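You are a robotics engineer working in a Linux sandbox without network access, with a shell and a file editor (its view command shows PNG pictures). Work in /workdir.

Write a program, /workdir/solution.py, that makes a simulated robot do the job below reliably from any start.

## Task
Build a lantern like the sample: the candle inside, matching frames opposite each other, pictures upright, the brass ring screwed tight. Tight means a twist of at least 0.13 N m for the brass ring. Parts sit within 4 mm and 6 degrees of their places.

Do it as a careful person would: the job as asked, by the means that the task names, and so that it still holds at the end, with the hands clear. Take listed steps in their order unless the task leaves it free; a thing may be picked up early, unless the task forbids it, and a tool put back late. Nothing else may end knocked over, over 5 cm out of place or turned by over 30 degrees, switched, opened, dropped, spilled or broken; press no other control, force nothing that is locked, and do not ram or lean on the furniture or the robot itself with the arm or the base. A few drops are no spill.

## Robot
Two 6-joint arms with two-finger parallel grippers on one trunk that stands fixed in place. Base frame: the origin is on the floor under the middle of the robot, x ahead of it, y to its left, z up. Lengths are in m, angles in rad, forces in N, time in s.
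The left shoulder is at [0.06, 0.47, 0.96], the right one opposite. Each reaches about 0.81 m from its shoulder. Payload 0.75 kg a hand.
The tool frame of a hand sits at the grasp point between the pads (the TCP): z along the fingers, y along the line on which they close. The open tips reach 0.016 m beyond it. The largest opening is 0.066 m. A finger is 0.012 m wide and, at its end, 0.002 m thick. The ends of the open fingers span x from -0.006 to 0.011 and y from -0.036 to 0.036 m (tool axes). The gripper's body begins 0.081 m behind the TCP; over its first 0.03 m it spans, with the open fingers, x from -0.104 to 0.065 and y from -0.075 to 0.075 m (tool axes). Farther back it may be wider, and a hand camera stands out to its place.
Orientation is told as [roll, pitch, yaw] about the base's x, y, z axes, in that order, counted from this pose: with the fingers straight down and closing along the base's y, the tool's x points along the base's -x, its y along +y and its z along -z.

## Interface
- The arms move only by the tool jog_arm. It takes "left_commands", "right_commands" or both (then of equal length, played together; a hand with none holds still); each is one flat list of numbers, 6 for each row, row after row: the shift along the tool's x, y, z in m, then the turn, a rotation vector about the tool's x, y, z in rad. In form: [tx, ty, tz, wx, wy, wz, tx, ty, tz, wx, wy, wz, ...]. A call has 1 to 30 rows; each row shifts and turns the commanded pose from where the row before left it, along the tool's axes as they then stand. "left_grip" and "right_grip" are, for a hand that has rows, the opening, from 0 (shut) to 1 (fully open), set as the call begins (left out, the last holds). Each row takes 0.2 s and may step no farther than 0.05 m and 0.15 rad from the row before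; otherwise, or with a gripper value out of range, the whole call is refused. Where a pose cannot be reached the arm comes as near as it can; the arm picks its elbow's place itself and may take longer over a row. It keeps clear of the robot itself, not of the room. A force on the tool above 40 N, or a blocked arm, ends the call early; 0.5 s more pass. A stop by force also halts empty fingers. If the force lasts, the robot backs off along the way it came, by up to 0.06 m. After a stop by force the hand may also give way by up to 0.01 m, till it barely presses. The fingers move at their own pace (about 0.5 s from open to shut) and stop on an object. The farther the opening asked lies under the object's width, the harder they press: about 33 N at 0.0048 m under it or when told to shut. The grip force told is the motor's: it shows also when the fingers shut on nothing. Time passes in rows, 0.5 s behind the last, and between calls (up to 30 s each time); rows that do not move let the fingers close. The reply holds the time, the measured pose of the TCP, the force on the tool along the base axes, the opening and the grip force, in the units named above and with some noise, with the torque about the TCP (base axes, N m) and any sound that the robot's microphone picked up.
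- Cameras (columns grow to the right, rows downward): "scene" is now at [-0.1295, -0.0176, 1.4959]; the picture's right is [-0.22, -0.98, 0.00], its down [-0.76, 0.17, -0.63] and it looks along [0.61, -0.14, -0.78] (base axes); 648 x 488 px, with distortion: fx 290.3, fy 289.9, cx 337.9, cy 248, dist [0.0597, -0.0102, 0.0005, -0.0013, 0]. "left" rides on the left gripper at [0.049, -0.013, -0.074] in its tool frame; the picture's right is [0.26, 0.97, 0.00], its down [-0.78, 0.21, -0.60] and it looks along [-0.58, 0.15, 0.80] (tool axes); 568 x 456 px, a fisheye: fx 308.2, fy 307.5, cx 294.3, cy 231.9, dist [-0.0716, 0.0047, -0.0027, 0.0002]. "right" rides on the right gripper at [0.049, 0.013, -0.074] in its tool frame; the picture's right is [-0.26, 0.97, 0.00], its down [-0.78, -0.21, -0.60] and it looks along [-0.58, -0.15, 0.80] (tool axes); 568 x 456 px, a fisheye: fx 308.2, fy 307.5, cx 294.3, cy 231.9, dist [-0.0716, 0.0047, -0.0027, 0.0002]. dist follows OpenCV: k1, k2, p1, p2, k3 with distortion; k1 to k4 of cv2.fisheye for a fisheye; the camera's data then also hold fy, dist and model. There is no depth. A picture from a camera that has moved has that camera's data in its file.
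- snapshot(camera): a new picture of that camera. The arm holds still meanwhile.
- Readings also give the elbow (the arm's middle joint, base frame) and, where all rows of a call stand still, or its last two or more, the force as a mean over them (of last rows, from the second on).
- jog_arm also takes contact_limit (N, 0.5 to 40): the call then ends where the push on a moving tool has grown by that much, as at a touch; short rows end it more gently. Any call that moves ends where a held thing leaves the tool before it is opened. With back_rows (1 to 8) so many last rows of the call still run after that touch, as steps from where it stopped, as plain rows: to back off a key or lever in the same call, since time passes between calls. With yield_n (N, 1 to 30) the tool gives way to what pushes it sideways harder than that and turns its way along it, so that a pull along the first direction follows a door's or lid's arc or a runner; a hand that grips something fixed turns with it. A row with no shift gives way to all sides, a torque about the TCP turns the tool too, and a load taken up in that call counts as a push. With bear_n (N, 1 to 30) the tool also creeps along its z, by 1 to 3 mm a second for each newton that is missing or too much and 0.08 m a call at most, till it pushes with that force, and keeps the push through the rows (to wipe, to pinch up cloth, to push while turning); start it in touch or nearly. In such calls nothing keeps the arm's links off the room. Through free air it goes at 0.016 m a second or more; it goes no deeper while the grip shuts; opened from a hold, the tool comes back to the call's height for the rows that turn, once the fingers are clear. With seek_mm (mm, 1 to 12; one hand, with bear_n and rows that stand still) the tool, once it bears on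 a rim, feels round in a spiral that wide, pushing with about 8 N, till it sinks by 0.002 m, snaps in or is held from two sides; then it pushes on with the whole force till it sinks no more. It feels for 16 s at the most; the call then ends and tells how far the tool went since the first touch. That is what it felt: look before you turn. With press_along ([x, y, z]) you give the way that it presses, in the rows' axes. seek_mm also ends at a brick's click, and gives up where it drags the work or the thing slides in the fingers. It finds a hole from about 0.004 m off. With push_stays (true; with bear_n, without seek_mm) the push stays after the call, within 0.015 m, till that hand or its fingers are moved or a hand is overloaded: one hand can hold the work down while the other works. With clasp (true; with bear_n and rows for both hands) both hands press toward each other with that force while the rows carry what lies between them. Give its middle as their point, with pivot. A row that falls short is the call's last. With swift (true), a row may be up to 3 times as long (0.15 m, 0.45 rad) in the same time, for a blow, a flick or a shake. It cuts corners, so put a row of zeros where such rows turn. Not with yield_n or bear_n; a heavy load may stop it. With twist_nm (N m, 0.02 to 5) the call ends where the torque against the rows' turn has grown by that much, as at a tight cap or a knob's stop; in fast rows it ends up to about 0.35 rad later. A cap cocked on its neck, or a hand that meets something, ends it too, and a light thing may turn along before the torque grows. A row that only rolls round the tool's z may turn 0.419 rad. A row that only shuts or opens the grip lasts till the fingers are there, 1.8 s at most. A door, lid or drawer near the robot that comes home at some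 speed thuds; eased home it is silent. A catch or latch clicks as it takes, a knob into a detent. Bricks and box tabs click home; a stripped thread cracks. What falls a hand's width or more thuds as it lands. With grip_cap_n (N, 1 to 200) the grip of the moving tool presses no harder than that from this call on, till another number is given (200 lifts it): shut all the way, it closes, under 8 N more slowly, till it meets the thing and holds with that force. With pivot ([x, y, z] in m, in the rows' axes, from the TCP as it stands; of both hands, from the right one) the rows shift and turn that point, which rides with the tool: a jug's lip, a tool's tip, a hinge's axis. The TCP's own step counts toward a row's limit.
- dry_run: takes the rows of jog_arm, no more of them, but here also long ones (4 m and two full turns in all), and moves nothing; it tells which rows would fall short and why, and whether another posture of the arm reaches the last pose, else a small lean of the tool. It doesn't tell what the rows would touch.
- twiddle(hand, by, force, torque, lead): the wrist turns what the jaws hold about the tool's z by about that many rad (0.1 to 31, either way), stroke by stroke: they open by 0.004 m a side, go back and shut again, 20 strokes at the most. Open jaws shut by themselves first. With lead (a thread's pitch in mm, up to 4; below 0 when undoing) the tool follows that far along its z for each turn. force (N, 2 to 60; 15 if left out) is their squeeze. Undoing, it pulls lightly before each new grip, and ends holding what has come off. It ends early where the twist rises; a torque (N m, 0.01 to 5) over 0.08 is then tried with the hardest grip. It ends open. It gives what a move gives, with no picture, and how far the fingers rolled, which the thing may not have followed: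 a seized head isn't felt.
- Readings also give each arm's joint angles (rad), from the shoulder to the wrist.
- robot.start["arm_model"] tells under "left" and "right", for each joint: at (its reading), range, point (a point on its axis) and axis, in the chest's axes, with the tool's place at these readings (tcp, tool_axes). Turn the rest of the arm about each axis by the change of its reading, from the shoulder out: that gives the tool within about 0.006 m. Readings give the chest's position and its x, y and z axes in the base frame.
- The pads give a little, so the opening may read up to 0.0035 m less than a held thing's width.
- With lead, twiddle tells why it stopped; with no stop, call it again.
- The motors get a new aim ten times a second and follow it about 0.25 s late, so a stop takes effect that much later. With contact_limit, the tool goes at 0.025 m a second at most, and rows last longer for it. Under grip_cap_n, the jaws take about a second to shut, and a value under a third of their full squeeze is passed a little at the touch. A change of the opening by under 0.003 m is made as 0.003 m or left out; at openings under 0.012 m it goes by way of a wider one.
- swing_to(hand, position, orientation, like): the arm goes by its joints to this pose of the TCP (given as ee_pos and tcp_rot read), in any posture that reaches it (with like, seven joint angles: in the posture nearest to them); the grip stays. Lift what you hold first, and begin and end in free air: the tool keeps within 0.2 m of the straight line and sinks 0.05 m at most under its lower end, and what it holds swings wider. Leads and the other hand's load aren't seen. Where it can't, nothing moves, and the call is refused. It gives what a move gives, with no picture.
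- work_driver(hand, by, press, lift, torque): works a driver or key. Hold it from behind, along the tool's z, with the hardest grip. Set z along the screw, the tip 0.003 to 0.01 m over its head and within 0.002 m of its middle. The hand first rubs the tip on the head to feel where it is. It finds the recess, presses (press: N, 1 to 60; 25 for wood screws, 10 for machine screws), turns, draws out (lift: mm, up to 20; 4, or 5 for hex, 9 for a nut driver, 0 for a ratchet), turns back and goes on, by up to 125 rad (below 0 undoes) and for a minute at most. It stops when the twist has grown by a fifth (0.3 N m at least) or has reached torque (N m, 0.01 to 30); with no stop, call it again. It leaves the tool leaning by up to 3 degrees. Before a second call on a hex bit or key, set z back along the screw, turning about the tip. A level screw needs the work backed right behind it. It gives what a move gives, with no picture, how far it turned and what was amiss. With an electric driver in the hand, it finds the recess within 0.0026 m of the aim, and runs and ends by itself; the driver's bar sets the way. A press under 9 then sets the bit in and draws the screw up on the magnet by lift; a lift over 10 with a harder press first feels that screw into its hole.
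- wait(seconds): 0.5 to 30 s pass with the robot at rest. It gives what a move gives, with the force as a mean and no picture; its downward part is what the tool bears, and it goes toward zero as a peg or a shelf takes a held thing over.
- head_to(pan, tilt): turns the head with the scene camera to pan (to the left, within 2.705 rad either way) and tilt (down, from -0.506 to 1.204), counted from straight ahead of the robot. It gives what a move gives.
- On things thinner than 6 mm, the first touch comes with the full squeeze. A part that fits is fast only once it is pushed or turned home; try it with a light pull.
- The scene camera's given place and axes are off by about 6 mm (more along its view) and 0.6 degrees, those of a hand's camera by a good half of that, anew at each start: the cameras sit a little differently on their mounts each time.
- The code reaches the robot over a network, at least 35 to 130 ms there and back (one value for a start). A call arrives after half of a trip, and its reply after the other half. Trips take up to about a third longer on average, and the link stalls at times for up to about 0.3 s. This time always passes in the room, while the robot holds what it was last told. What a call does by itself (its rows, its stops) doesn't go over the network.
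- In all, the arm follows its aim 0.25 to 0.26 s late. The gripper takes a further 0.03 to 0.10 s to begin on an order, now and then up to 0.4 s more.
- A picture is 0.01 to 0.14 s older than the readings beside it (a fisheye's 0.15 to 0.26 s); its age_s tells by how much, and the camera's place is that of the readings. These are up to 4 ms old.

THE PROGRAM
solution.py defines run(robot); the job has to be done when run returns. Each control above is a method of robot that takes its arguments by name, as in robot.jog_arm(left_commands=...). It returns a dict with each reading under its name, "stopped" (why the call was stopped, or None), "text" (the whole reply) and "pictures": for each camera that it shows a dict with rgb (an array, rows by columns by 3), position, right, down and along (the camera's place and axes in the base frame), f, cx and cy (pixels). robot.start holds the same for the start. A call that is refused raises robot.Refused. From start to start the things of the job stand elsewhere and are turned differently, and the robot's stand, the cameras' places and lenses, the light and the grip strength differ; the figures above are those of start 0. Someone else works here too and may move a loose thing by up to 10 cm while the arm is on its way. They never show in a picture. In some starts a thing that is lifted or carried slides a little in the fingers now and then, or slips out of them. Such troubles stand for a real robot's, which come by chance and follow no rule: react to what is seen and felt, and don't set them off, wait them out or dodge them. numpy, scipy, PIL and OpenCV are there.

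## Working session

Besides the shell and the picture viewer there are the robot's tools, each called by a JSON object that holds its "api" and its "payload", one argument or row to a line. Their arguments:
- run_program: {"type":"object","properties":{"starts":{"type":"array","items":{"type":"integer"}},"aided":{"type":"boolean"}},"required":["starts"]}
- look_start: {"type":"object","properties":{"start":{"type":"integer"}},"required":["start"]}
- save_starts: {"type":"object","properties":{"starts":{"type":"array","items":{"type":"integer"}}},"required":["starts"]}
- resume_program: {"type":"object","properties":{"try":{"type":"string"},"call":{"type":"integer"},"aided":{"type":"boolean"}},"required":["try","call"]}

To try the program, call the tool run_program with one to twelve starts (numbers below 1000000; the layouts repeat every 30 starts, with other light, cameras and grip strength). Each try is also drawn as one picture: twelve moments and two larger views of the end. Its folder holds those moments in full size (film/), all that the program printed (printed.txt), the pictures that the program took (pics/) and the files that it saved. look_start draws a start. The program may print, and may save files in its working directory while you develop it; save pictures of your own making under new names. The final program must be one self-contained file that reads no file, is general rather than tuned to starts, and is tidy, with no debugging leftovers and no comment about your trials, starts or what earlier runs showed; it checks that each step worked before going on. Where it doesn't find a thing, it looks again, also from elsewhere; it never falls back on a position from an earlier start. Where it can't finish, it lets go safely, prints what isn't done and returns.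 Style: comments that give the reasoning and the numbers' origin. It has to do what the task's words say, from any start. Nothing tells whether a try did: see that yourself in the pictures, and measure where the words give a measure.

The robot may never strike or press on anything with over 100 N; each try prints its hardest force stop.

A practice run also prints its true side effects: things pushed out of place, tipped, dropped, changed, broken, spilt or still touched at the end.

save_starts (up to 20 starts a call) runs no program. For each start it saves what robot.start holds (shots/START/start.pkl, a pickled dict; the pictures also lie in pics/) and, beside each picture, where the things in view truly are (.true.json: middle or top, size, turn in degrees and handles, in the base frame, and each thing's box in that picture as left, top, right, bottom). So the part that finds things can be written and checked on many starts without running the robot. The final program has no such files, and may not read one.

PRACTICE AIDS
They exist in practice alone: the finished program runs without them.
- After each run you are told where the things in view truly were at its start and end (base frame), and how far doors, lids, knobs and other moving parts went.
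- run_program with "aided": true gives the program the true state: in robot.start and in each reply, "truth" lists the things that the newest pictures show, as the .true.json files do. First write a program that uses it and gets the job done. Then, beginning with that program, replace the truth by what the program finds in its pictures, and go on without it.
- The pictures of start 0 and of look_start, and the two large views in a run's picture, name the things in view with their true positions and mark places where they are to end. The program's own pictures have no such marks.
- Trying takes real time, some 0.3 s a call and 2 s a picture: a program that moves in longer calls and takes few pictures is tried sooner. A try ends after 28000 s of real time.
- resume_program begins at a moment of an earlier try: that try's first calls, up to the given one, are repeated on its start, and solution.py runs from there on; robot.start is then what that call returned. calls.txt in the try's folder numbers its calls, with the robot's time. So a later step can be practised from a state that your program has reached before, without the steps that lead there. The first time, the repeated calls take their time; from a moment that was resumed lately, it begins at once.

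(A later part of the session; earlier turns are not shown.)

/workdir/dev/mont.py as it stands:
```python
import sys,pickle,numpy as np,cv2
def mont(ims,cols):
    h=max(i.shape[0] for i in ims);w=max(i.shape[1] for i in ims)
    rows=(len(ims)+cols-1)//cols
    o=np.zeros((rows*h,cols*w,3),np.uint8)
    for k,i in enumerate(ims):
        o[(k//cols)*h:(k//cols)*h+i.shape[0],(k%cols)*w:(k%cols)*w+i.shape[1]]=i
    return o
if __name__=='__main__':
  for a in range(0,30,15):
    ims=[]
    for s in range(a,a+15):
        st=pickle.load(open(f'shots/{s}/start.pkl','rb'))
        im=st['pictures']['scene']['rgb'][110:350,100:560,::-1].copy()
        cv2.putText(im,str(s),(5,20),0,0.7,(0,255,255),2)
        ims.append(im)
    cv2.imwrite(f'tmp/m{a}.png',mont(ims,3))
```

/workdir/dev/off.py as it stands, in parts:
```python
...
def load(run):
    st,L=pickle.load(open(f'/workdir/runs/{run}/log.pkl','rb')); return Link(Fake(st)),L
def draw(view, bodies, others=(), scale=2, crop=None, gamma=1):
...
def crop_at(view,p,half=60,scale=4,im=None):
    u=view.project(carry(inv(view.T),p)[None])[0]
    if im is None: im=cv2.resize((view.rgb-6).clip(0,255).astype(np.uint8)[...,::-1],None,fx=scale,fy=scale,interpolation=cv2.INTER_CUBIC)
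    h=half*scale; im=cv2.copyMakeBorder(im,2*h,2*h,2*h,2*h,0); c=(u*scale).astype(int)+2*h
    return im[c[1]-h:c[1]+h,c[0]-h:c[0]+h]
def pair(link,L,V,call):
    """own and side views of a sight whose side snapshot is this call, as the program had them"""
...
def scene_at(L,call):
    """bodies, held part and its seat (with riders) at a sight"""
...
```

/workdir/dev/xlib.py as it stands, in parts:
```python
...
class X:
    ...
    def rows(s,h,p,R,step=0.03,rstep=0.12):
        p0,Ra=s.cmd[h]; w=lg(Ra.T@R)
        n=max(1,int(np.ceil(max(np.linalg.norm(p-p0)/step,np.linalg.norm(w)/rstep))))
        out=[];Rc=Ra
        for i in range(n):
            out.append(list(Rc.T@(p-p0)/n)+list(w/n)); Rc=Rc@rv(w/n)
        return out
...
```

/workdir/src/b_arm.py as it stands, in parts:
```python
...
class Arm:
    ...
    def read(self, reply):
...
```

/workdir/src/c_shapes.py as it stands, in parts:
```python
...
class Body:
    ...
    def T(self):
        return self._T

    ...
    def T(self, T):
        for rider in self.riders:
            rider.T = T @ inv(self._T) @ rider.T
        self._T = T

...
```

```bash
cd /workdir && cat tmp/v2.py; echo ----; cat dev/off.py; echo ----; cat dev/bench.py; echo; echo ---; cat dev/bench_make.py
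```

```text
exec(open('/workdir/dev/off.py').read())
run=sys.argv[1]; link,L=load(run); rows=[]
for c in map(int,sys.argv[2:]):
    B,part,seat=scene_at(L,c); own,side=pair(link,L,None,c)
    foot=part.T[:3,3]
    rows.append(np.hstack([cv2.resize(v.rgb.clip(0,255).astype(np.uint8)[...,::-1],None,fx=400/456,fy=400/456) for v in (own,side)]+[crop_at(side,foot,50,4)]))
cv2.imwrite('/workdir/tmp/a.png',np.vstack(rows))
----
# offline helpers: loads the production code
import glob, pickle, sys, time, json
sys.path.insert(0,'/workdir/dev')
for f in sorted(glob.glob('/workdir/src/[a-z]_*.py')): exec(compile(open(f).read(), f, 'exec'))
from mont import mont
np.set_printoptions(precision=2, suppress=True, linewidth=170)
class Fake:
    def __init__(s, st): s.start=st
def load(run):
    st,L=pickle.load(open(f'/workdir/runs/{run}/log.pkl','rb')); return Link(Fake(st)),L
def draw(view, bodies, others=(), scale=2, crop=None, gamma=1):
    im=(255*((view.rgb-6).clip(0,255)/255)**gamma).astype(np.uint8)[...,::-1].copy()
    e=cv2.morphologyEx(view.free,cv2.MORPH_GRADIENT,np.ones((2,2)))>0; im[e]=(255,0,255)
    im=cv2.resize(im,None,fx=scale,fy=scale,interpolation=cv2.INTER_CUBIC); U=[]
    for b in bodies:
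        P,u,n,c,_=view.outline(b.shape,b.T,[o for o in (*bodies,*others) if o is not b]); U.append(u)
        for p in u: cv2.circle(im,tuple(int(v) for v in ((p+.5)*scale-.5)*16),int(max(10,5*scale)),(255,255,0),-1,cv2.LINE_AA,4)
    if crop:
        U=np.vstack(U); c=((U.min(0)+U.max(0))/2*scale).astype(int); h=crop//2
        im=cv2.copyMakeBorder(im,crop,crop,crop,crop,0); c=c.clip(0,int(568*scale))+crop; im=im[c[1]-h:c[1]+h,c[0]-h:c[0]+h]
    return im
def truth_of(s):
    th={}
    for c in ['scene','left','right']:
        for t in json.load(open(f'/workdir/shots/{s%30}/pics/000_{c}.true.json'))['things']: th[(t['name'],tuple(t.get('centre',())))]=t
    return list(th.values())
def one(s,name): return [t for t in truth_of(s) if t['name']==name][0]
def mkview(arm,p,dbt=None,width=.066):
    q=arm.ik(camera_pose(p)@inv(arm.told_mount)); T=arm.fk(q+arm.offsets)
    v=View(p,T@arm.mount,SURVEYED_CAMERA if dbt is None else dbt); v.blank(finger_shape(width),T); v.q=q; v.tool=T
    return v
def calib008(s,verbose=False):
    link,L=load(f'008_start{s}'); t=one(s,'lantern base'); sv=Survey(link.arms)
    b=Body('base',BASE,standing([*t['centre'][:2],TABLE],t['yaw']*DEG),FIXED); V={}
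    for h in ('right','left'):
        pics=[r['pictures'][h] for n,k,r,_ in L if n=='snapshot' and k['camera']==h]; arm=link.arms[h=='right']
        for p in pics[1:8]:
            v=mkview(arm,p,RAW_CAMERA); T0=v.T; cov=find([v],b,.04,np.array([-5,0,5])*DEG)
            if not sv.places: sv.new_place(b.T)
            t0=time.time(); sv.add(arm,v.q,inv(b.T)@v.T,cov[6:,6:]); b.T=sv.base()
            if verbose: print(h,f'{time.time()-t0:.2f}s',(b.T[:2,3]-t['centre'][:2])*1e3,np.sqrt(np.diag(cov))[6:]*1e3)
        V[h]=[mkview(arm,p) for p in pics]
    return link,L,sv,V
def views_of(run):
    """every picture of a run as a View, with the calibration of the run's end"""
    link,L=load(run); V=[]
    for i,(n,k,r,st) in enumerate(L):
        if n=='snapshot' and k['camera']!='scene':
            h=k['camera']; arm=link.arms[h=='right']; e=L[-1][3][h]; arm.offsets,arm.mount=e['off'],e['mount']
            T=arm.fk(st[h]['q']+arm.offsets); v=View(r['pictures'][h],T@arm.mount,SURVEYED_CAMERA); v.blank(finger_shape(st[h]['width']),T); v.tool=T; v.hand=h; v.call=i+1; v.q=st[h]['q']; v.T0=v.T.copy(); v.st=st; V.append(v)
    return link,L,V
def TT(t,z): return standing([*t['centre'][:2],z],t['yaw']*DEG)
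def shapes(): return {'base':BASE,'post':POST,'white frame':FRAMES['white'],'green frame':FRAMES['green'],'candle':CANDLE,'roof':ROOF,'ring':RING,'board':BOARD,'sample':SAMPLE}
def state(L,call):
    """the bodies as believed at a snapshot call (1-based)"""
    return [Body(n,shapes()[n],T.copy()) for n,T,h in L[call-1][3]['things']]
def next_state(L,call):
    for i in range(call,len(L)):
        if L[i][0]=='snapshot' and 'things' in L[i][3]: return state(L,i+1)
def tru(L,call,name): return [t for t in L[call-1][2].get('truth',[]) if name in t['name']]
def crop_at(view,p,half=60,scale=4,im=None):
    u=view.project(carry(inv(view.T),p)[None])[0]
    if im is None: im=cv2.resize((view.rgb-6).clip(0,255).astype(np.uint8)[...,::-1],None,fx=scale,fy=scale,interpolation=cv2.INTER_CUBIC)
    h=half*scale; im=cv2.copyMakeBorder(im,2*h,2*h,2*h,2*h,0); c=(u*scale).astype(int)+2*h
    return im[c[1]-h:c[1]+h,c[0]-h:c[0]+h]
def pair(link,L,V,call):
    """own and side views of a sight whose side snapshot is this call, as the program had them"""
    out=[]
    for c,dbt in ((call-2,FIXED),(call,OTHER_CAMERA)):
        n,k,r,st=L[c-1]; h=k['camera']; e=st[h]; o=st['left' if h=='right' else 'right']
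        v=View(r['pictures'][h],e['tool']@e['mount'],dbt); f=Body('fingers',finger_shape(e['width']+2*MM),e['tool'])
        oa=link.arms[h!='right']; oa.load=None; v.near=oa.bodies(o['tool'],o['width']+2*MM)
        if any(h in t[2] for t in st['things']): v.near.append(f)
        else: v.blank(f.shape,f.T)
        v.st=e; out.append(v)
    return out
def scene_at(L,call):
    """bodies, held part and its seat (with riders) at a sight"""
    B=state(L,call); th=L[call-1][3]['things']; k=[i for i,t in enumerate(th) if t[2]]
    part=B[k[0]] if k else None; get=lambda n:[b for b in B if b.name==n][0]
    if part and part.name=='ring': return B,part,get('roof')
    base=get('base'); base.riders=[b for b in B if b not in (base,part) and b.name not in ('ring','roof') and norm((inv(base.T)@b.T)[:2,3])<.08]
    if part and part.name=='roof': ring=get('ring'); ring.T=standing(carry(part.T,CAP_TOP*Z),heading(ring.T[:,0])); part.riders=[ring]
    return B,part,base
----
# replays sights through Scout.sight; usage: bench.py [kinds] ; env PERT=1 adds slips, V=1 lists the bad ones
import os
exec(open('/workdir/dev/off.py').read()); import multiprocessing as mp
NOTE=lambda *a:0
MID={'post':.058,'white frame':.057,'green frame':.057,'candle':.030,'roof':.033,'ring':.0237,'base':.013}
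if os.environ.get('PATCH'): exec(open(os.environ['PATCH']).read())
link=Link(Fake(pickle.load(open('/workdir/shots/0/start.pkl','rb'))))
def case(f):
    kinds=sys.argv[1].split(',') if len(sys.argv)>1 else ['']; res=[]
    for e in pickle.load(open(f,'rb')):
        kind=e['name'].split()[-1]+('_end' if e['final'] else '')
        if not any(kind==k or not k for k in kinds) or (e['run'][:3]=='017' and e['name']=='roof'): continue
        L,c=e['L'],e['call']; B=state(L,c); part=B[e['k']]; get=lambda n:[b for b in B if b.name==n][0]
        if part.name=='ring': seat=get('roof')
        else:
            seat=get('base'); seat.riders=[b for b in B if b not in (seat,part) and b.name not in ('ring','roof') and norm((inv(seat.T)@b.T)[:2,3])<.08]
        if part.name=='roof': ring=get('ring'); ring.T=standing(carry(part.T,CAP_TOP*Z),heading(ring.T[:,0])); part.riders=[ring]
        own,side=pair(link,L,None,c); J=Job.__new__(Job); J.things=B; J.lost=[]; J.left,J.right=link.arms; J.link=link; J.ring=None
        vs=[own,side]; J.snapshot=lambda *a:vs.pop(0); arm=link.arms[L[c-3][1]['camera']=='right']
        arm.q,arm.offsets=own.st['q'],own.st['off']; arm.load=None if e['final'] else part
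        if not e['final']: part.T=own.st['tool']@e['hold']
        if os.environ.get('PERT') and not e['final']:
            r=np.random.default_rng(c); s=float(os.environ['PERT']); g=carry(inv(part.T),own.st['tool'][:3,3])
            part.T=part.T@shift(*g)@twist(s*np.r_[r.uniform(-2,2)*MM,0,r.uniform(-5,5)*MM,0,r.uniform(-4,4)*DEG,0])@shift(*-g)
        arm.hold=arm.taken=inv(arm.tool())@part.T; T0=part.T
        try:
            if e['final']: J.sight(arm,part,seat,SET_DOWN); sup=part.support
            else: J.sight_load(arm,seat); sup=part.support
        except Trouble as t: sup=-1
        est=carry(part.T,MID[part.name]*Z)-carry(seat.T,MID[seat.name]*Z); err=part.T[:3,:3].T@(est-(np.array(e['part']['centre'])-e['seat']['centre']))
        foot=np.full(3,np.nan)
        if 'down' in e and part.name!='ring':
            F=inv(seat.T)@e['down']@arm.hold; p=F[:3,3]; foot=F[:3,:3].T@(p-np.r_[np.round(p[:2]/.05)*.05,.122 if part.name=='roof' else .014])*1e3
        res.append((kind,e['run'][2:3]+':'+e['run'][-2:],c,e['n'],err*1e3,lean_of(inv(seat.T)@part.T)/DEG-e['part'].get('tilt',0),sup or 0,foot))
    return res
if __name__=='__main__':
    cv2.setNumThreads(1); t0=time.time()
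    with mp.Pool(2) as p: R=sum(p.map(case,sorted(glob.glob('/workdir/tmp/bench_*.pkl')),1),[])
    for kind in sorted({r[0] for r in R}):
        Q=[r for r in R if r[0]==kind]; E=np.array([r[4] for r in Q]); t=np.array([r[5] for r in Q]); S=np.array([r[6] for r in Q])
        bad=[r for r in Q if norm(r[4][:2])>1.8 or abs(r[4][2])>2.5 or abs(r[5])>2]
        print(f'{kind:10} n{len(Q):3} rms',np.sqrt((E**2).mean(0)),'meanz',E[:,2].mean().round(2),f'tilt {np.sqrt((t**2).mean()):.2f} sup {S.mean():.2f} {S.min():.2f} bad',len(bad),'foot',np.sqrt(np.nanmean(np.array([r[7] for r in Q]+[[0,0,0]])**2,0)),np.nanmax(abs(np.array([r[7] for r in Q]+[[0,0,0]])),0).round(1))
        if os.environ.get('V'):
            for r in bad[:int(os.environ['V'])]: print('    ',r[1],r[2],r[3],r[4].round(1),round(r[5],1),round(r[6],2),r[7].round(1))
    print(round(time.time()-t0),'s')

---
# collects the sights of aided runs with their truth into tmp/bench_RUN.pkl: chains from a grasp on
exec(open('/workdir/dev/off.py').read())
KEY={'post':'square post','white frame':'tree','green frame':'star','candle':'candle','roof':'lantern roof','ring':'brass'}
MID={'post':.058,'white frame':.057,'green frame':.057,'candle':.030,'roof':.033,'ring':.0237,'base':.013}
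for run in sys.argv[1:]:
    link,L=load(run); out=[]; n=0; hold=None
    notes=open(f'/workdir/runs/{run}/notes.txt').read().split('\n'); last=None; fresh=False
    for i,l in enumerate(notes):
        if '] width' in l: n=0; hold=None; fresh=True
        if 'TROUBLE' in l: fresh=False
        if '] down' in l and out and not out[-1]['final'] and out[-1]['call']>int(l[1:l.index(']')])-8:
            c=int(l[1:l.index(']')]); out[-1]['down']=L[c-1][3][out[-1]['hand']]['tool']
        if '] sight' not in l: continue
        c=int(l[1:l.index(']')]); final='] final' in notes[i+1]; th=L[c-1][3]['things']; k=[j for j,t in enumerate(th) if t[2]]
        if k: last=k[0]
        n+=1; hand=L[c-3][1]['camera']
        if hold is None: hold=L[c-1][3][hand]['hold']
        if (n>2 or not fresh) and not final: continue
        name=th[last][0]; T=th[last][1]; mid=carry(T,MID[name]*Z)
        tr=L[c-1][2].get('truth',[])+L[c-3][2].get('truth',[])
        a=[t for t in tr if KEY[name] in t['name']]; b=[t for t in tr if t['name']==('lantern roof' if name=='ring' else 'lantern base')]
        if not a or not b: continue
        a=min(a,key=lambda t:norm(t['centre']-mid))
        if norm(a['centre']-mid)>.03 or (name!='ring' and norm(np.subtract(a['centre'],b[0]['centre'])[:2])>.08): continue
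        if not final and th[last][0]!='roof' and np.subtract(a['centre'],b[0]['centre'])[2]<.06 and n==1 and 'frame' in name: continue
        out.append(dict(run=run,call=c,final=final,k=last,name=name,n=n,part=a,seat=b[0],hold=hold,hand=hand,L={c-3:L[c-3][:2]+({'pictures':L[c-3][2]['pictures']},L[c-3][3]),c-1:L[c-1][:2]+({'pictures':L[c-1][2]['pictures']},L[c-1][3])}))
    pickle.dump(out,open(f'/workdir/tmp/bench_{run}.pkl','wb')); print(run,len(out),sum('down' in e for e in out),end='; ')
```

```bash
cd /workdir && cat > tmp/v3.py <<'E'
# views of sights with the fitted outline (belief after the sight)
exec(open('/workdir/dev/off.py').read())
run=sys.argv[1]; link,L=load(run); rows=[]
for c in map(int,sys.argv[2:]):
    B,part,seat=scene_at(L,c); own,side=pair(link,L,None,c)
    if part is not None:
        part.T=own.st['tool']@L[c][3][L[c-3][1]['camera']]['hold']
    bodies=[b for b in (part,seat) if b is not None]
    foot=(part or seat).T[:3,3]
    ims=[draw(v,bodies,seat.riders,scale=1.0,gamma=.8)[28:428,34:534] for v in (own,side)]
    rows.append(np.hstack(ims+[crop_at(side,foot,50,4)]))
cv2.imwrite('/workdir/tmp/a.png',np.vstack(rows))
E
python3 tmp/v3.py 021_start104 546 555 577 && echo ok
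```

```text
ok
```

View /workdir/tmp/a.png

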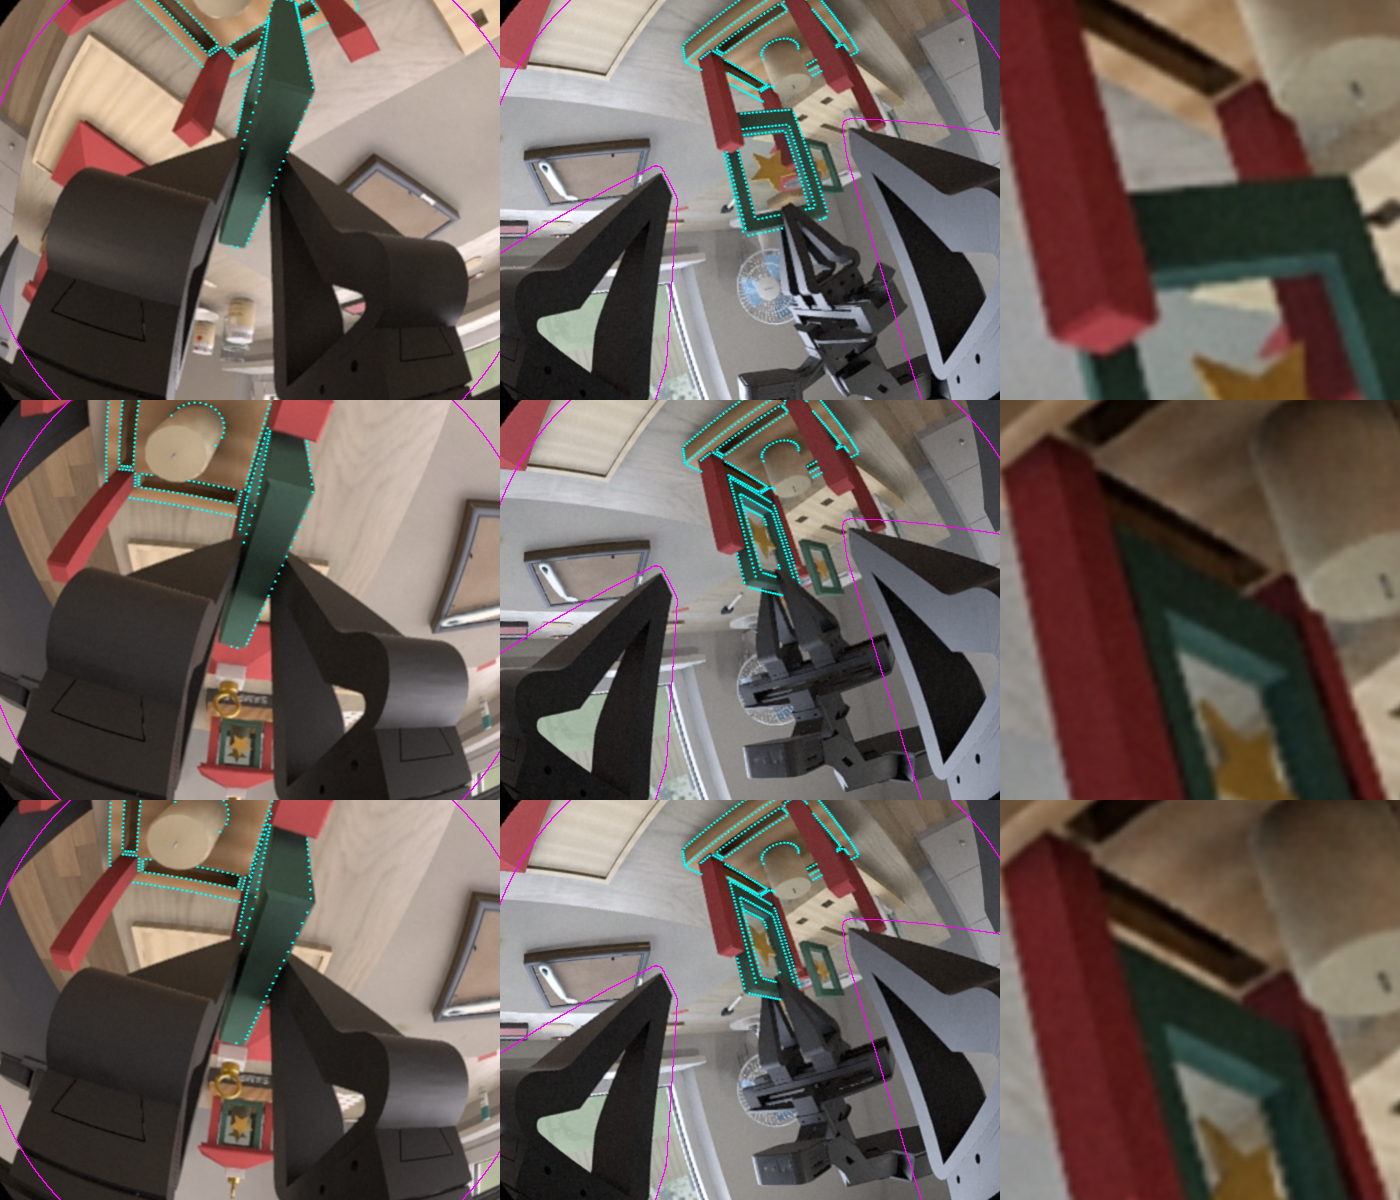

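```bash
cd /workdir && cat > dev/fr.py <<'E'
import sys,glob,re
import numpy as np
rows={}
for d in sorted(sum((glob.glob(f'/workdir/runs/{r}_start*') for r in sys.argv[1:]),[])):
    k=-1;cur=None;ok=True
    for l in open(d+'/notes.txt'):
        w=l.replace('[',' ').replace(']',' ').split()
        if len(w)<2: continue
        if w[1]=='=====':
            cur=None
            if w[3]=='frame' and ok: k+=1; cur=[d.split('start')[1]+w[4][0]+w[6]]; rows.setdefault(k,[]).append(cur)
            ok=True
        elif w[1]=='TROUBLE' and k>=0: ok=False; cur and cur.append('T')
        elif cur is None: pass
        elif w[1]=='sight' and len(cur)<9: cur.append(f'{float(w[2])*100:.0f}({float(w[3]):.0f},{float(w[7]):.0f})')
        elif w[1]=='hover' and len(cur)<9: cur[-1]+='.'
        elif w[1]=='jiggled' and len(cur)<9: cur[-1]+='j'
for k in rows:
    print('side',(3,0,2,1,9)[min(k,4)])
    for r in rows[k]: print('  ',*r)
E
python3 dev/fr.py 020 021
```

```text
side 3
   45l0 84(0,-1) 82(0,1) 56(-4,40).j 54(-3,28).jj 62(-0,4). 52(0,1)
   57l25 71(1,-6) 74(-0,5) 63(-0,1). 63(3,-23)
   60l25 77(1,-3) 77(0,-1) 70(-1,3). 61(0,3)
   64l35 80(1,-1) 77(-0,3) 57(-1,7). 57(0,5)
   67l25 75(1,-4) 76(-0,1) 64(-1,5). 65(3,-26)
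   72l30 76(1,-14) 81(-0,3) 72(-1,10).j 68(2,-23)
   74l20 79(-0,-4) 75(-0,2) 69(-1,4).j 72(1,-1). 62(1,-3)
   80l40 83(1,-6) 80(-0,-2) 58(-1,15).j 62(4,-34)
   100l15 80(-0,3) 70(0,2) 64(-1,-1). 58(0,6)
   101l15 83(1,-4) 83(0,1) 64(-0,0). 63(0,2)
   102l35 73(3,-21) 78(0,-2) 64(-2,5). 67(3,-4)
   103l10 80(1,-3) 80(0,1) 64(-1,7). 67(0,0)
   104l15 82(-0,2) 79(0,-2) 60(-4,35).j 65(-3,38).j 64(-3,27).jj 67(12,-172) T
   105l0 79(-0,1) 81(-0,3) 59(-0,1).jj 57(-7,68).jj 68(0,-3). 53(0,1)
   106l15 83(1,-13) 79(-0,-0) 61(-2,10). 64(1,-7)
   107l15 82(0,-1) 82(-0,1) 62(0,-4). 61(0,0)
   109l0 81(1,-7) 79(0,0) 67(-0,-1).j 66(-1,-1).j 65(-7,79).j 62(-4,41).jj 75(8,-78). 66(0,5)
   110l40 81(1,-1) 73(-0,-1) 57(-1,8). 51(2,-16)
   111l20 84(0,1) 78(-0,1) 66(0,-2). 64(1,-5)
side 0
   45l0 73(1,-6) 77(0,0) 71(0,-5). 73(0,4)
   57l10 75(-1,1) 63(0,-5) 74(-1,2). 71(-1,13)
   60l10 77(0,-4) 73(-0,-1) 68(-0,-10).j 71(-2,22)
   64l15 71(-1,-1) 72(0,2) 74(-1,-1).j 78(-8,79).jj 76(-8,80).j 72(-1,5). 70(-0,3)
   67l10 71(0,-9) 67(0,-0) 72(-1,4). 76(1,6)
   72l15 80(1,-23) 75(1,-1) 76(-0,-5). 69(-0,8)
   74l0 72(-0,-1) 58(1,-3) 68(-1,-1). 72(-0,1)
   80l20 74(1,-16) 65(-0,4) 75(-1,4). 74(0,-2)
   100l0 74(-1,0) 67(-0,2) 65(0,-8).j 70(0,-1).jj 70(-7,73).j 71(-0,6). 69(-0,9)
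   101l0 80(-0,-1) 79(0,-7) 77(-0,5). 70(4,-17) T
   102l15 77(0,-12) 72(0,-1) 75(-1,6). 68(-1,2)
   103l0 69(-1,8) 71(-1,6) 65(0,-7). 73(-0,1)
   105l0 74(-1,7) 74(-0,-1) 69(1,-9).j 71(-5,74).j 68(-7,69).j 71(-0,4).j 51(-1,-22)
   106l0 79(1,-17) 81(0,-0) 71(0,1).j 71(-1,3). 77(-0,7)
   107l0 79(-0,-5) 81(0,1) 75(-0,1). 76(0,3)
   109l0 71(-0,-2) 72(-0,-1) 72(-0,8). 67(3,-23)
   110l15 70(0,-9) 65(-0,6) 71(-0,-5). 74(0,-0)
   111l10 70(0,-8) 68(-0,2) 66(-0,-14).jj 73(0,6)
side 2
   45l0 70(-1,-5) 78(-0,0) 63(1,-9). 71(3,-7)
   57l20 66(1,-11) 71(0,2) 75(-0,-2). 76(0,0)
   60l25 79(1,-19) 73(0,3) 72(-1,3). 68(0,-1)
   64r35 74(-1,13) 78(-0,-9) 73(-1,3). 69(-1,2)
   67l35 77(-1,7) 76(-0,0) 65(-1,4). 70(0,-2)
   72l35 67(0,-10) 70(-0,-2) 74(-1,1). 83(0,2)
   74l15 66(0,-16) 72(-0,6) 75(-0,-2). 69(2,-20)
   80l40 79(2,-21) 81(-1,3) 76(-1,7). 78(2,-15)
   100l15 70(0,-8) 74(0,3) 69(-1,-1).j 66(0,3)
   101l15 78(-0,-1) 75(-0,1) 71(-0,0). 69(3,-20)
   102l35 75(0,10) 78(1,-21) 71(-1,3).j 77(-0,-0)
   103l15 76(1,-16) 73(0,-0) 71(-0,-2). 75(0,1)
   105l0 76(-1,-9) 72(-0,5) 58(0,-13). 60(1,0)
   106l15 80(-0,-5) 79(0,1) 72(0,-6). 72(0,3)
   107l20 78(0,-9) 80(-0,4) 75(0,-1). 76(0,2)
   109l0 73(-1,0) 76(0,3) 70(-0,-5). 72(0,-0)
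   110l40 81(1,-11) 76(-0,3) 64(-0,1). 76(1,5)
   111r25 77(-1,-8) 79(0,1) 72(-0,3). 63(-4,9)
side 1
   45l0 85(-0,5) 79(-0,-1) 73(2,-22).j 58(-4,38).j 59(0,7)
   57l10 81(-0,3) 84(-0,1) 69(-0,-8).jj 73(-6,67). 65(1,-1)
   60l10 85(0,1) 82(-0,1) 72(1,-13).j 69(-6,55). 63(0,2)
   64l15 84(-1,9) 83(-0,-1) 69(-1,0). 67(-0,-1)
   67l15 81(2,-14) 83(-0,1) 66(-0,-4).j 67(1,-4)
   72l15 87(2,-6) 84(-0,1) 70(-1,8).jj 76(7,-77). 73(3,-23)
   74l0 82(-0,1) 80(0,-1) 65(0,-10).j 65(-5,44).j 60(-4,37).j 64(-6,60).j 68(1,-12). 56(0,0)
   80l20 84(-0,2) 85(0,-2) 70(-1,0). 62(-0,3)
   100l0 76(0,-5) 71(-0,-2) 59(4,-34).j 58(-5,50).j 63(-6,68). 58(0,-0)
   101l0 86(-0,-1) 82(0,1) 64(1,-11).j 66(-6,56).j 65(-3,36). 57(-0,-3)
   102l15 82(1,-9) 86(0,-0) 58(-1,-1).j 74(6,-54).j 56(-5,69).j 71(0,-11).j 64(-2,9). 63(-0,0)
   103l0 86(-0,-5) 78(-0,0) 64(3,-29).jj 63(1,-18).j 57(3,-23).j 59(0,-3). 72(-0,7)
   105l0 80(0,-1) 75(0,1) 54(5,-51).j 53(-1,12).j 65(1,-4).jj 59(3,-33).jj 44(0,14)
   106l0 83(0,-2) 86(1,-1) 69(3,-31).jj 62(-2,20).j 62(-4,37).jj 58(0,8) T
   107l0 85(-0,2) 81(-0,-0) 69(0,-5).j 62(5,-57).jj 66(2,-23).j 56(2,-21).jj 55(0,-5).jj 59(-0,2)
   109l0 83(-1,-0) 84(-0,-0) 67(1,-4). 62(0,3)
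   110l20 81(5,-20) 85(0,-3) 66(-2,18).j 65(-0,4)
   111l10 82(2,-10) 80(0,-3) 63(3,-31).j 68(0,-0).jj 61(2,-21).j 67(-3,37).j 67(-1,12).j 55(2,-18)
```

```bash
cd /workdir && awk '/===== candle/{f=1} f' runs/021_start108/notes.txt | head -32 | cut -c1-190; echo; grep -n -B7 -A3 'force on the tool pass' runs/021_start105/notes.txt | cut -c1-330;  tac runs/021_start105/notes.txt | awk '{print} /===== green frame/{exit}' | tac | cut -c1-170 | grep -v 'hover\|match' | head -40
```

```text
[84] ===== candle right tilt 0 0
[88] match candle 0.65 [ 0.1  -1.1   0.69 -2.27  5.48 -0.  ]
[91] take miss [-0.95  0.12  0.24  2.13 -0.55 -2.26]
[92] width 0.0367 30.9
[93] lifted [-0.44  0.5  -1.8 ] [-1.  -0.6 -5.5]
[99] sight 0.55 [-0.02 -0.86  0.29 -3.06 -5.34  0.75] 0.89 [ 0.28 -0.7   0.2   1.71  1.85  2.  ] [ 0.96  1.26 -0.68]
[105] sight 0.55 [ 0.13  0.04 -0.61 -4.36 12.39  0.3 ] 0.88 [-0.18 -0.23  0.06  0.64  2.01  0.25] [ 0.97  1.6  -0.38]
[108] hover 0 [-0.31  0.03  2.49  0.9   1.63 -1.86]
[109] try [-0.88 -1.06 -0.06 -4.71  4.71 -1.62]
[111] jiggled [ -5.36  -0.37 -11.15  -5.15  17.55   3.9 ]
[118] sight 0.52 [-5.45 -0.16 -1.33  5.24 -1.47 -0.61] 0.71 [-1.51  0.38 -0.03 -0.04  2.93  1.1 ] [ 4.55  1.59 -4.82]
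[118] final [-5.44 -1.7  -1.31  4.52 -2.37 -1.7 ]
[118] TROUBLE the candle does not sit in its place
[121] ===== candle right tilt 0 0
[125] match candle 0.61 [-0.73 -0.29  0.98 -0.38  7.65 -0.  ]
[128] take miss [-0.61 -0.5   0.22  1.19  1.04 -0.2 ]
[129] width 0.0367 30.4
[130] lifted [-0.56 -0.15 -2.13] [ 0.  -0.6 -5.3]
[135] sight 0.5 [ 0.76 -0.77 -1.08 -3.65  9.74  0.15] 0.74 [ 0.53  0.86  0.07  2.08 -0.95  0.4 ] [ 4.54  1.31 -5.55]
[141] sight 0.48 [ 0.23  0.08  0.33 -0.18 -0.11 -0.08] 0.75 [-0.06 -0.02  0.29  2.04  1.53 -0.89] [ 4.93  2.44 -5.31]
[144] hover 0 [-1.29  0.34  1.6   5.02  8.56  0.98]
[145] try [-0.64  0.37 -1.56  5.12  3.23 -1.11]
[147] jiggled [ 0.4   0.08 -1.56  0.6  -2.71  3.82]
[152] sight 0.52 [-0.61 -0.22 -0.36  0.34 11.29  0.06] 0.72 [-0.02 -0.14 -0.3   2.08  0.01  0.05] [ 4.39  1.09 -4.99]
[155] hover 1 [-1.27  1.17  0.69 -0.33  4.48  1.51]
[156] try [-0.01  1.81 -2.26  0.99 -2.63  1.67]
[158] jiggled [ 0.05  1.73 -2.33  6.57 -2.48 -6.76]
[163] sight 0.57 [ 0.68  0.2   1.01  1.47 -2.35  0.29] 0.75 [-0.06 -0.27  0.07  1.22  1.08 -0.67] [ 4.67  1.53 -4.97]
[166] hover 2 [-2.45 -0.91  1.8   0.48  6.19 -0.83]
[167] try [ 0.97 -0.91 -2.02  0.61 -6.84  3.03]
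[168] try [  1.56  -0.84  -1.81   0.57 -10.32   8.09]
[170] jiggled [  1.93  -0.94  -1.8   -1.21 -13.77   4.45]

175-[328]   roll 10 lag 7.6 0.0 -0.01 [ 4.1  1.1 15.9] 0.0051 [ 2.22 -0.28  0.7 ]
176-[329]   roll 22 lag 11.1 0.0 0.06 [ 3.4 -0.1 15.7] 0.0051 [ 2.32 -0.49  0.7 ]
177-[330]   roll 34 lag 16.5 0.0 0.09 [ 5.2 -0.2 18.9] 0.0051 [ 2.23 -0.79  0.7 ]
178-[331]   roll 46 lag 8.9 0.0 0.01 [ 4.9 -1.  15.6] 0.0051 [ 2.12 -1.09  0.51]
179-[332]   roll 58 lag 14.4 0.0 0.05 [ 6.8  0.8 21.4] 0.0051 [ 2.03 -1.29  0.41]
180-[333]   roll 70 lag 8.8 0.0 0.06 [ 3.3 -1.  20.7] 0.0051 [ 1.84 -1.39  0.3 ]
181-[334]   roll 82 lag 11.3 0.0 0.05 [ 5.   0.5 22.1] 0.0051 [ 1.64 -1.5   0.2 ]
182:[335]   !! jog_arm ["right joints allow a turn about the tool's z of: [1.571, -4.363]", 'stops so far: 1, the hardest at 40 N', 'stopped in row 1 (right hand): the force on the tool passed its limit at 40 N (the readings are from after the stop); the commanded pose is now the measured one']
183-[337] TROUBLE the right arm was stopped on its way
184-[346] match roof 0.78 [ 0.3   0.75 -0.67  3.56  1.81 -3.39]
185-[346] match ring 0.56 [-0.16  0.29 -0.27  2.39 -4.4  19.22]
[806] ===== green frame left tilt 0 0
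[814] take miss [ 0.46  1.85  1.39 -6.83 -1.14 -3.98]
[815] width 0.0112 24.2
[816] lifted [-0.23 -0.04 -1.81] [ 0.  -0.9 -6.2]
[822] sight 0.8 [ 0.12  0.34 -0.81  2.25 -1.   10.36] 0.71 [ 0.78 -0.43 -1.17 -1.76  2.71  0.17] [-0.58 -0.45  0.33]
[829] sight 0.75 [ 0.16 -0.05  0.45 -1.64  0.94 -5.25] 0.67 [-0.3   0.26  0.54  0.98  2.46 -2.  ] [ 0.21 -1.09 -0.4 ]
[832] between [  -0.84    0.05   29.67   -0.67    3.46 -209.22]
[838] sight 0.54 [  4.93  -0.68  -0.7    0.41 -51.27 -10.39] 0.63 [-0.1  -0.04  0.06  1.2   5.22  3.68] [-1.02 -0.83  0.26]
[842] try [ 1.03 -0.44 -1.34  0.73 -1.14 -2.14]
[843] try [ 3.43  0.83 -2.28  4.09 -9.96  4.13]
[845] jiggled [  5.25  -2.34  -3.44  -0.16 -13.19  -0.2 ]
[850] sight 0.53 [-1.13  1.44 -0.83 17.2  11.75 -5.73] 0.61 [ 0.47  0.44  0.35  3.73 -3.23 -0.66] [ 0.44 -2.02  0.21]
[854] try [-0.47 -0.54 -2.52  0.65 -2.36  5.42]
[855] try [  2.33   0.86  -3.87   5.26 -10.91   3.18]
[857] jiggled [  3.21  -1.21  -4.85   5.32 -11.19  -3.77]
[862] sight 0.65 [ 0.9   2.03  2.82 16.75 -3.61  3.44] 0.61 [-0.2  -0.22  0.16  2.19 -2.17 -0.53] [ 1.2  -1.58 -0.04]
[866] try [-0.47  0.99  0.89  2.09  3.36  3.8 ]
[868] jiggled [-2.06  2.42 -2.01  3.69  4.87 16.44]
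[869] try [-1.07  2.85 -2.24  3.43  0.56  8.37]
[871] jiggled [ 0.17  1.83 -3.87  0.99 -4.62  8.32]
[876] sight 0.59 [  2.84  -1.3    3.66 -15.34 -32.88   8.1 ] 0.63 [-0.34 -0.5  -0.49 -0.82  4.57 -1.64] [ 0.78 -0.73  0.  ]
[880] try [ 0.83  1.38 -2.07  2.74 -6.06  0.78]
[881] try [  3.64   1.56  -2.95   3.86 -15.8    1.05]
[883] jiggled [  4.04  -2.68  -5.68  -2.75 -17.    -2.6 ]
[884] try [  4.29  -2.62  -5.68  -2.39 -17.46  -0.71]
[886] jiggled [  3.39  -4.55 -10.17  -5.   -12.27   4.68]
[887] try [  3.35  -4.46 -10.26  -5.09 -11.98   4.82]
[894] sight 0.44 [ 0.13  0.12  1.6  11.7  14.5   5.7 ] 0.6 [ 0.45  0.96  0.21  2.88  3.12 -1.05] [ 0.39 -1.63  0.88]
[894] final [ 1.09 -0.31  1.46 10.23 10.8   6.75]
[894] ===== roof right tilt 10 0
[902] take miss [-0.57  1.   -0.01 -3.89 -1.37 -1.34]
[903] width 0.0355 23.9
[904] lifted [ 0.54 -1.11 -4.21] [ 0.  -0.8 -8.2]
[911] sight 0.71 [-0.32  0.72  0.31  4.09 -7.42  7.37] 0.55 [-1.11 -1.08 -1.03  2.48 -3.08  0.04] [-2.37 -3.29  0.43]
[917] sight 0.7 [ 0.1   0.01  0.02 -0.99 -1.12  0.41] 0.52 [-0.55 -0.08 -0.32 -2.22 -4.13 -2.65] [-2.68 -2.42  0.39]
[921] try [ 1.84  0.44  0.22  1.85 -8.09  0.36]
[923] jiggled [ 0.27  2.11 -0.58  7.09 -4.55 -9.87]
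[924] try [  1.4    1.35  -0.57   3.2  -10.3   -5.84]
[926] jiggled [  1.16   0.83  -0.9    8.24 -13.72  -8.65]
[931] sight 0.7 [-0.49  1.83  0.48 51.82  7.21  1.86] 0.54 [ 1.92 -1.7  -2.67 -2.   -4.07  8.52] [-3.01 -3.03  1.25]
```

```bash
cd /workdir && grep -h 'survey worst' runs/02[01]_start*/notes.txt | awk '{printf "%.1f ",$4}'; echo; grep 'calib\|survey' runs/021_start101/notes.txt | sed -n 8,40p | cut -c1-80 | paste - - | cut -c1-120; python3 tmp/v3.py 021_start105 838 876 894 && echo ok
```

```text
1.6 2.8 3.3 2.2 2.8 2.1 2.5 2.6 1.2 2.4 3.5 1.8 3.9 1.9 4.2 1.1 1.8 2.0 5.0 16.8 18.9 3.3 3.4 1.2 1.5 2.1 3.5 1.9 1.8 2.6 1.6 2.6 1.0 1.2 1.9 2.4 2.2 2.1 1.5 1.2 1.9 2.3 
[24] survey worst 4.99201138928943	[34] calib 0.89 [ 10.46 -13.78]
[37] calib 0.96 [-1.65  3.82]	[40] calib 0.9 [-1.95  6.2 ]
[43] calib 0.7 [3.63 0.9 ]	[46] calib 0.9 [-0.95 -0.95]
[49] calib 0.89 [-2.46 -2.46]	[52] calib 0.89 [-1.7   1.04]
[52] survey worst 16.821006539100235	[57] calib 0.96 [ 0. -0.]
[60] calib 0.96 [1.16 1.16]	[63] calib 0.9 [-1.91  6.25]
[66] calib 0.69 [3.53 3.53]	[69] calib 0.9 [-1.04 -1.04]
[72] calib 0.9 [-2.37 -2.37]	[75] calib 0.89 [-1.66  1.08]
[75] survey worst 18.87968869047965	[80] calib 0.96 [ 0.13 -0.  ]
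[83] calib 0.96 [1.01 1.01]	[86] calib 0.89 [-1.89  3.55]
[89] calib 0.81 [3.42 3.42]	[92] calib 0.89 [-1.1   1.89]
[95] calib 0.9 [0.38 0.38]	[98] calib 0.91 [0.85 0.85]
[98] survey worst 3.2609510454869013	
ok
```

View /workdir/tmp/a.png

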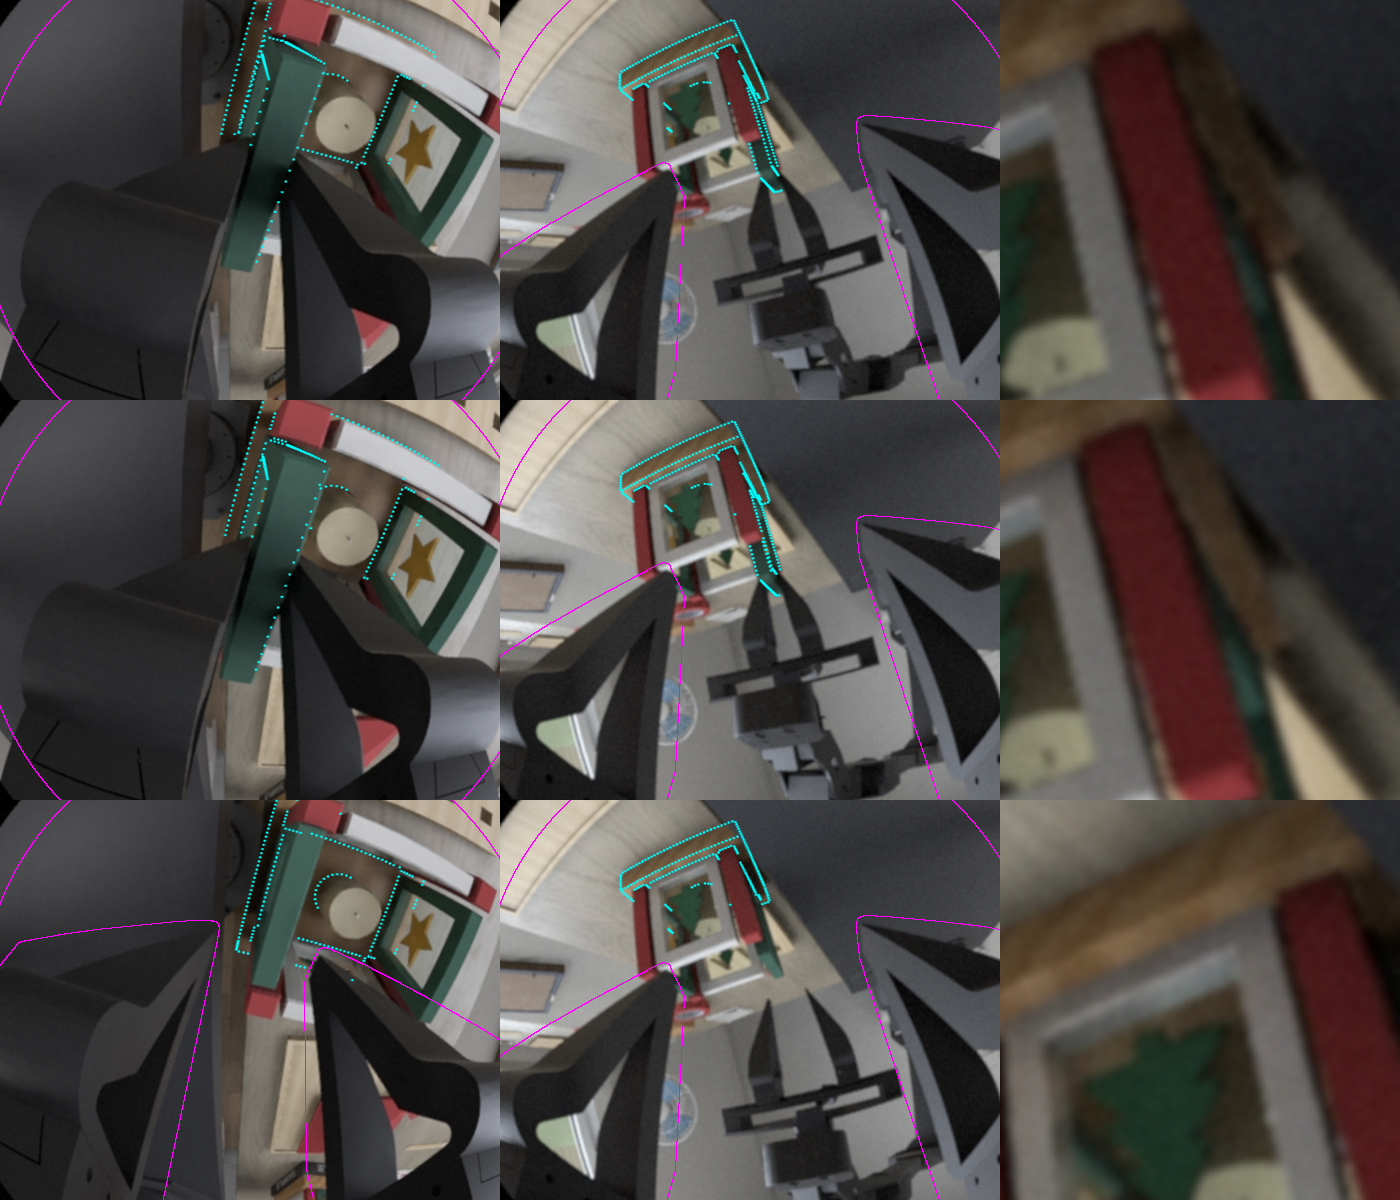

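```bash
cd /workdir
ls runs/021_start105/film/ | head -20; python3 -c "
import cv2,glob
f=sorted(glob.glob('/workdir/runs/021_start105/film/*'))
im=cv2.imread(f[8]); print(f[8],im.shape); cv2.imwrite('/workdir/tmp/a.png',im)"
```

```text
00_0s.png
01_59s.png
02_113s.png
03_162s.png
04_257s.png
05_394s.png
06_604s.png
07_786s.png
08_970s.png
09_1135s.png
10_1397s.png
11_1606s.png
/workdir/runs/021_start105/film/08_970s.png (400, 640, 3)
```

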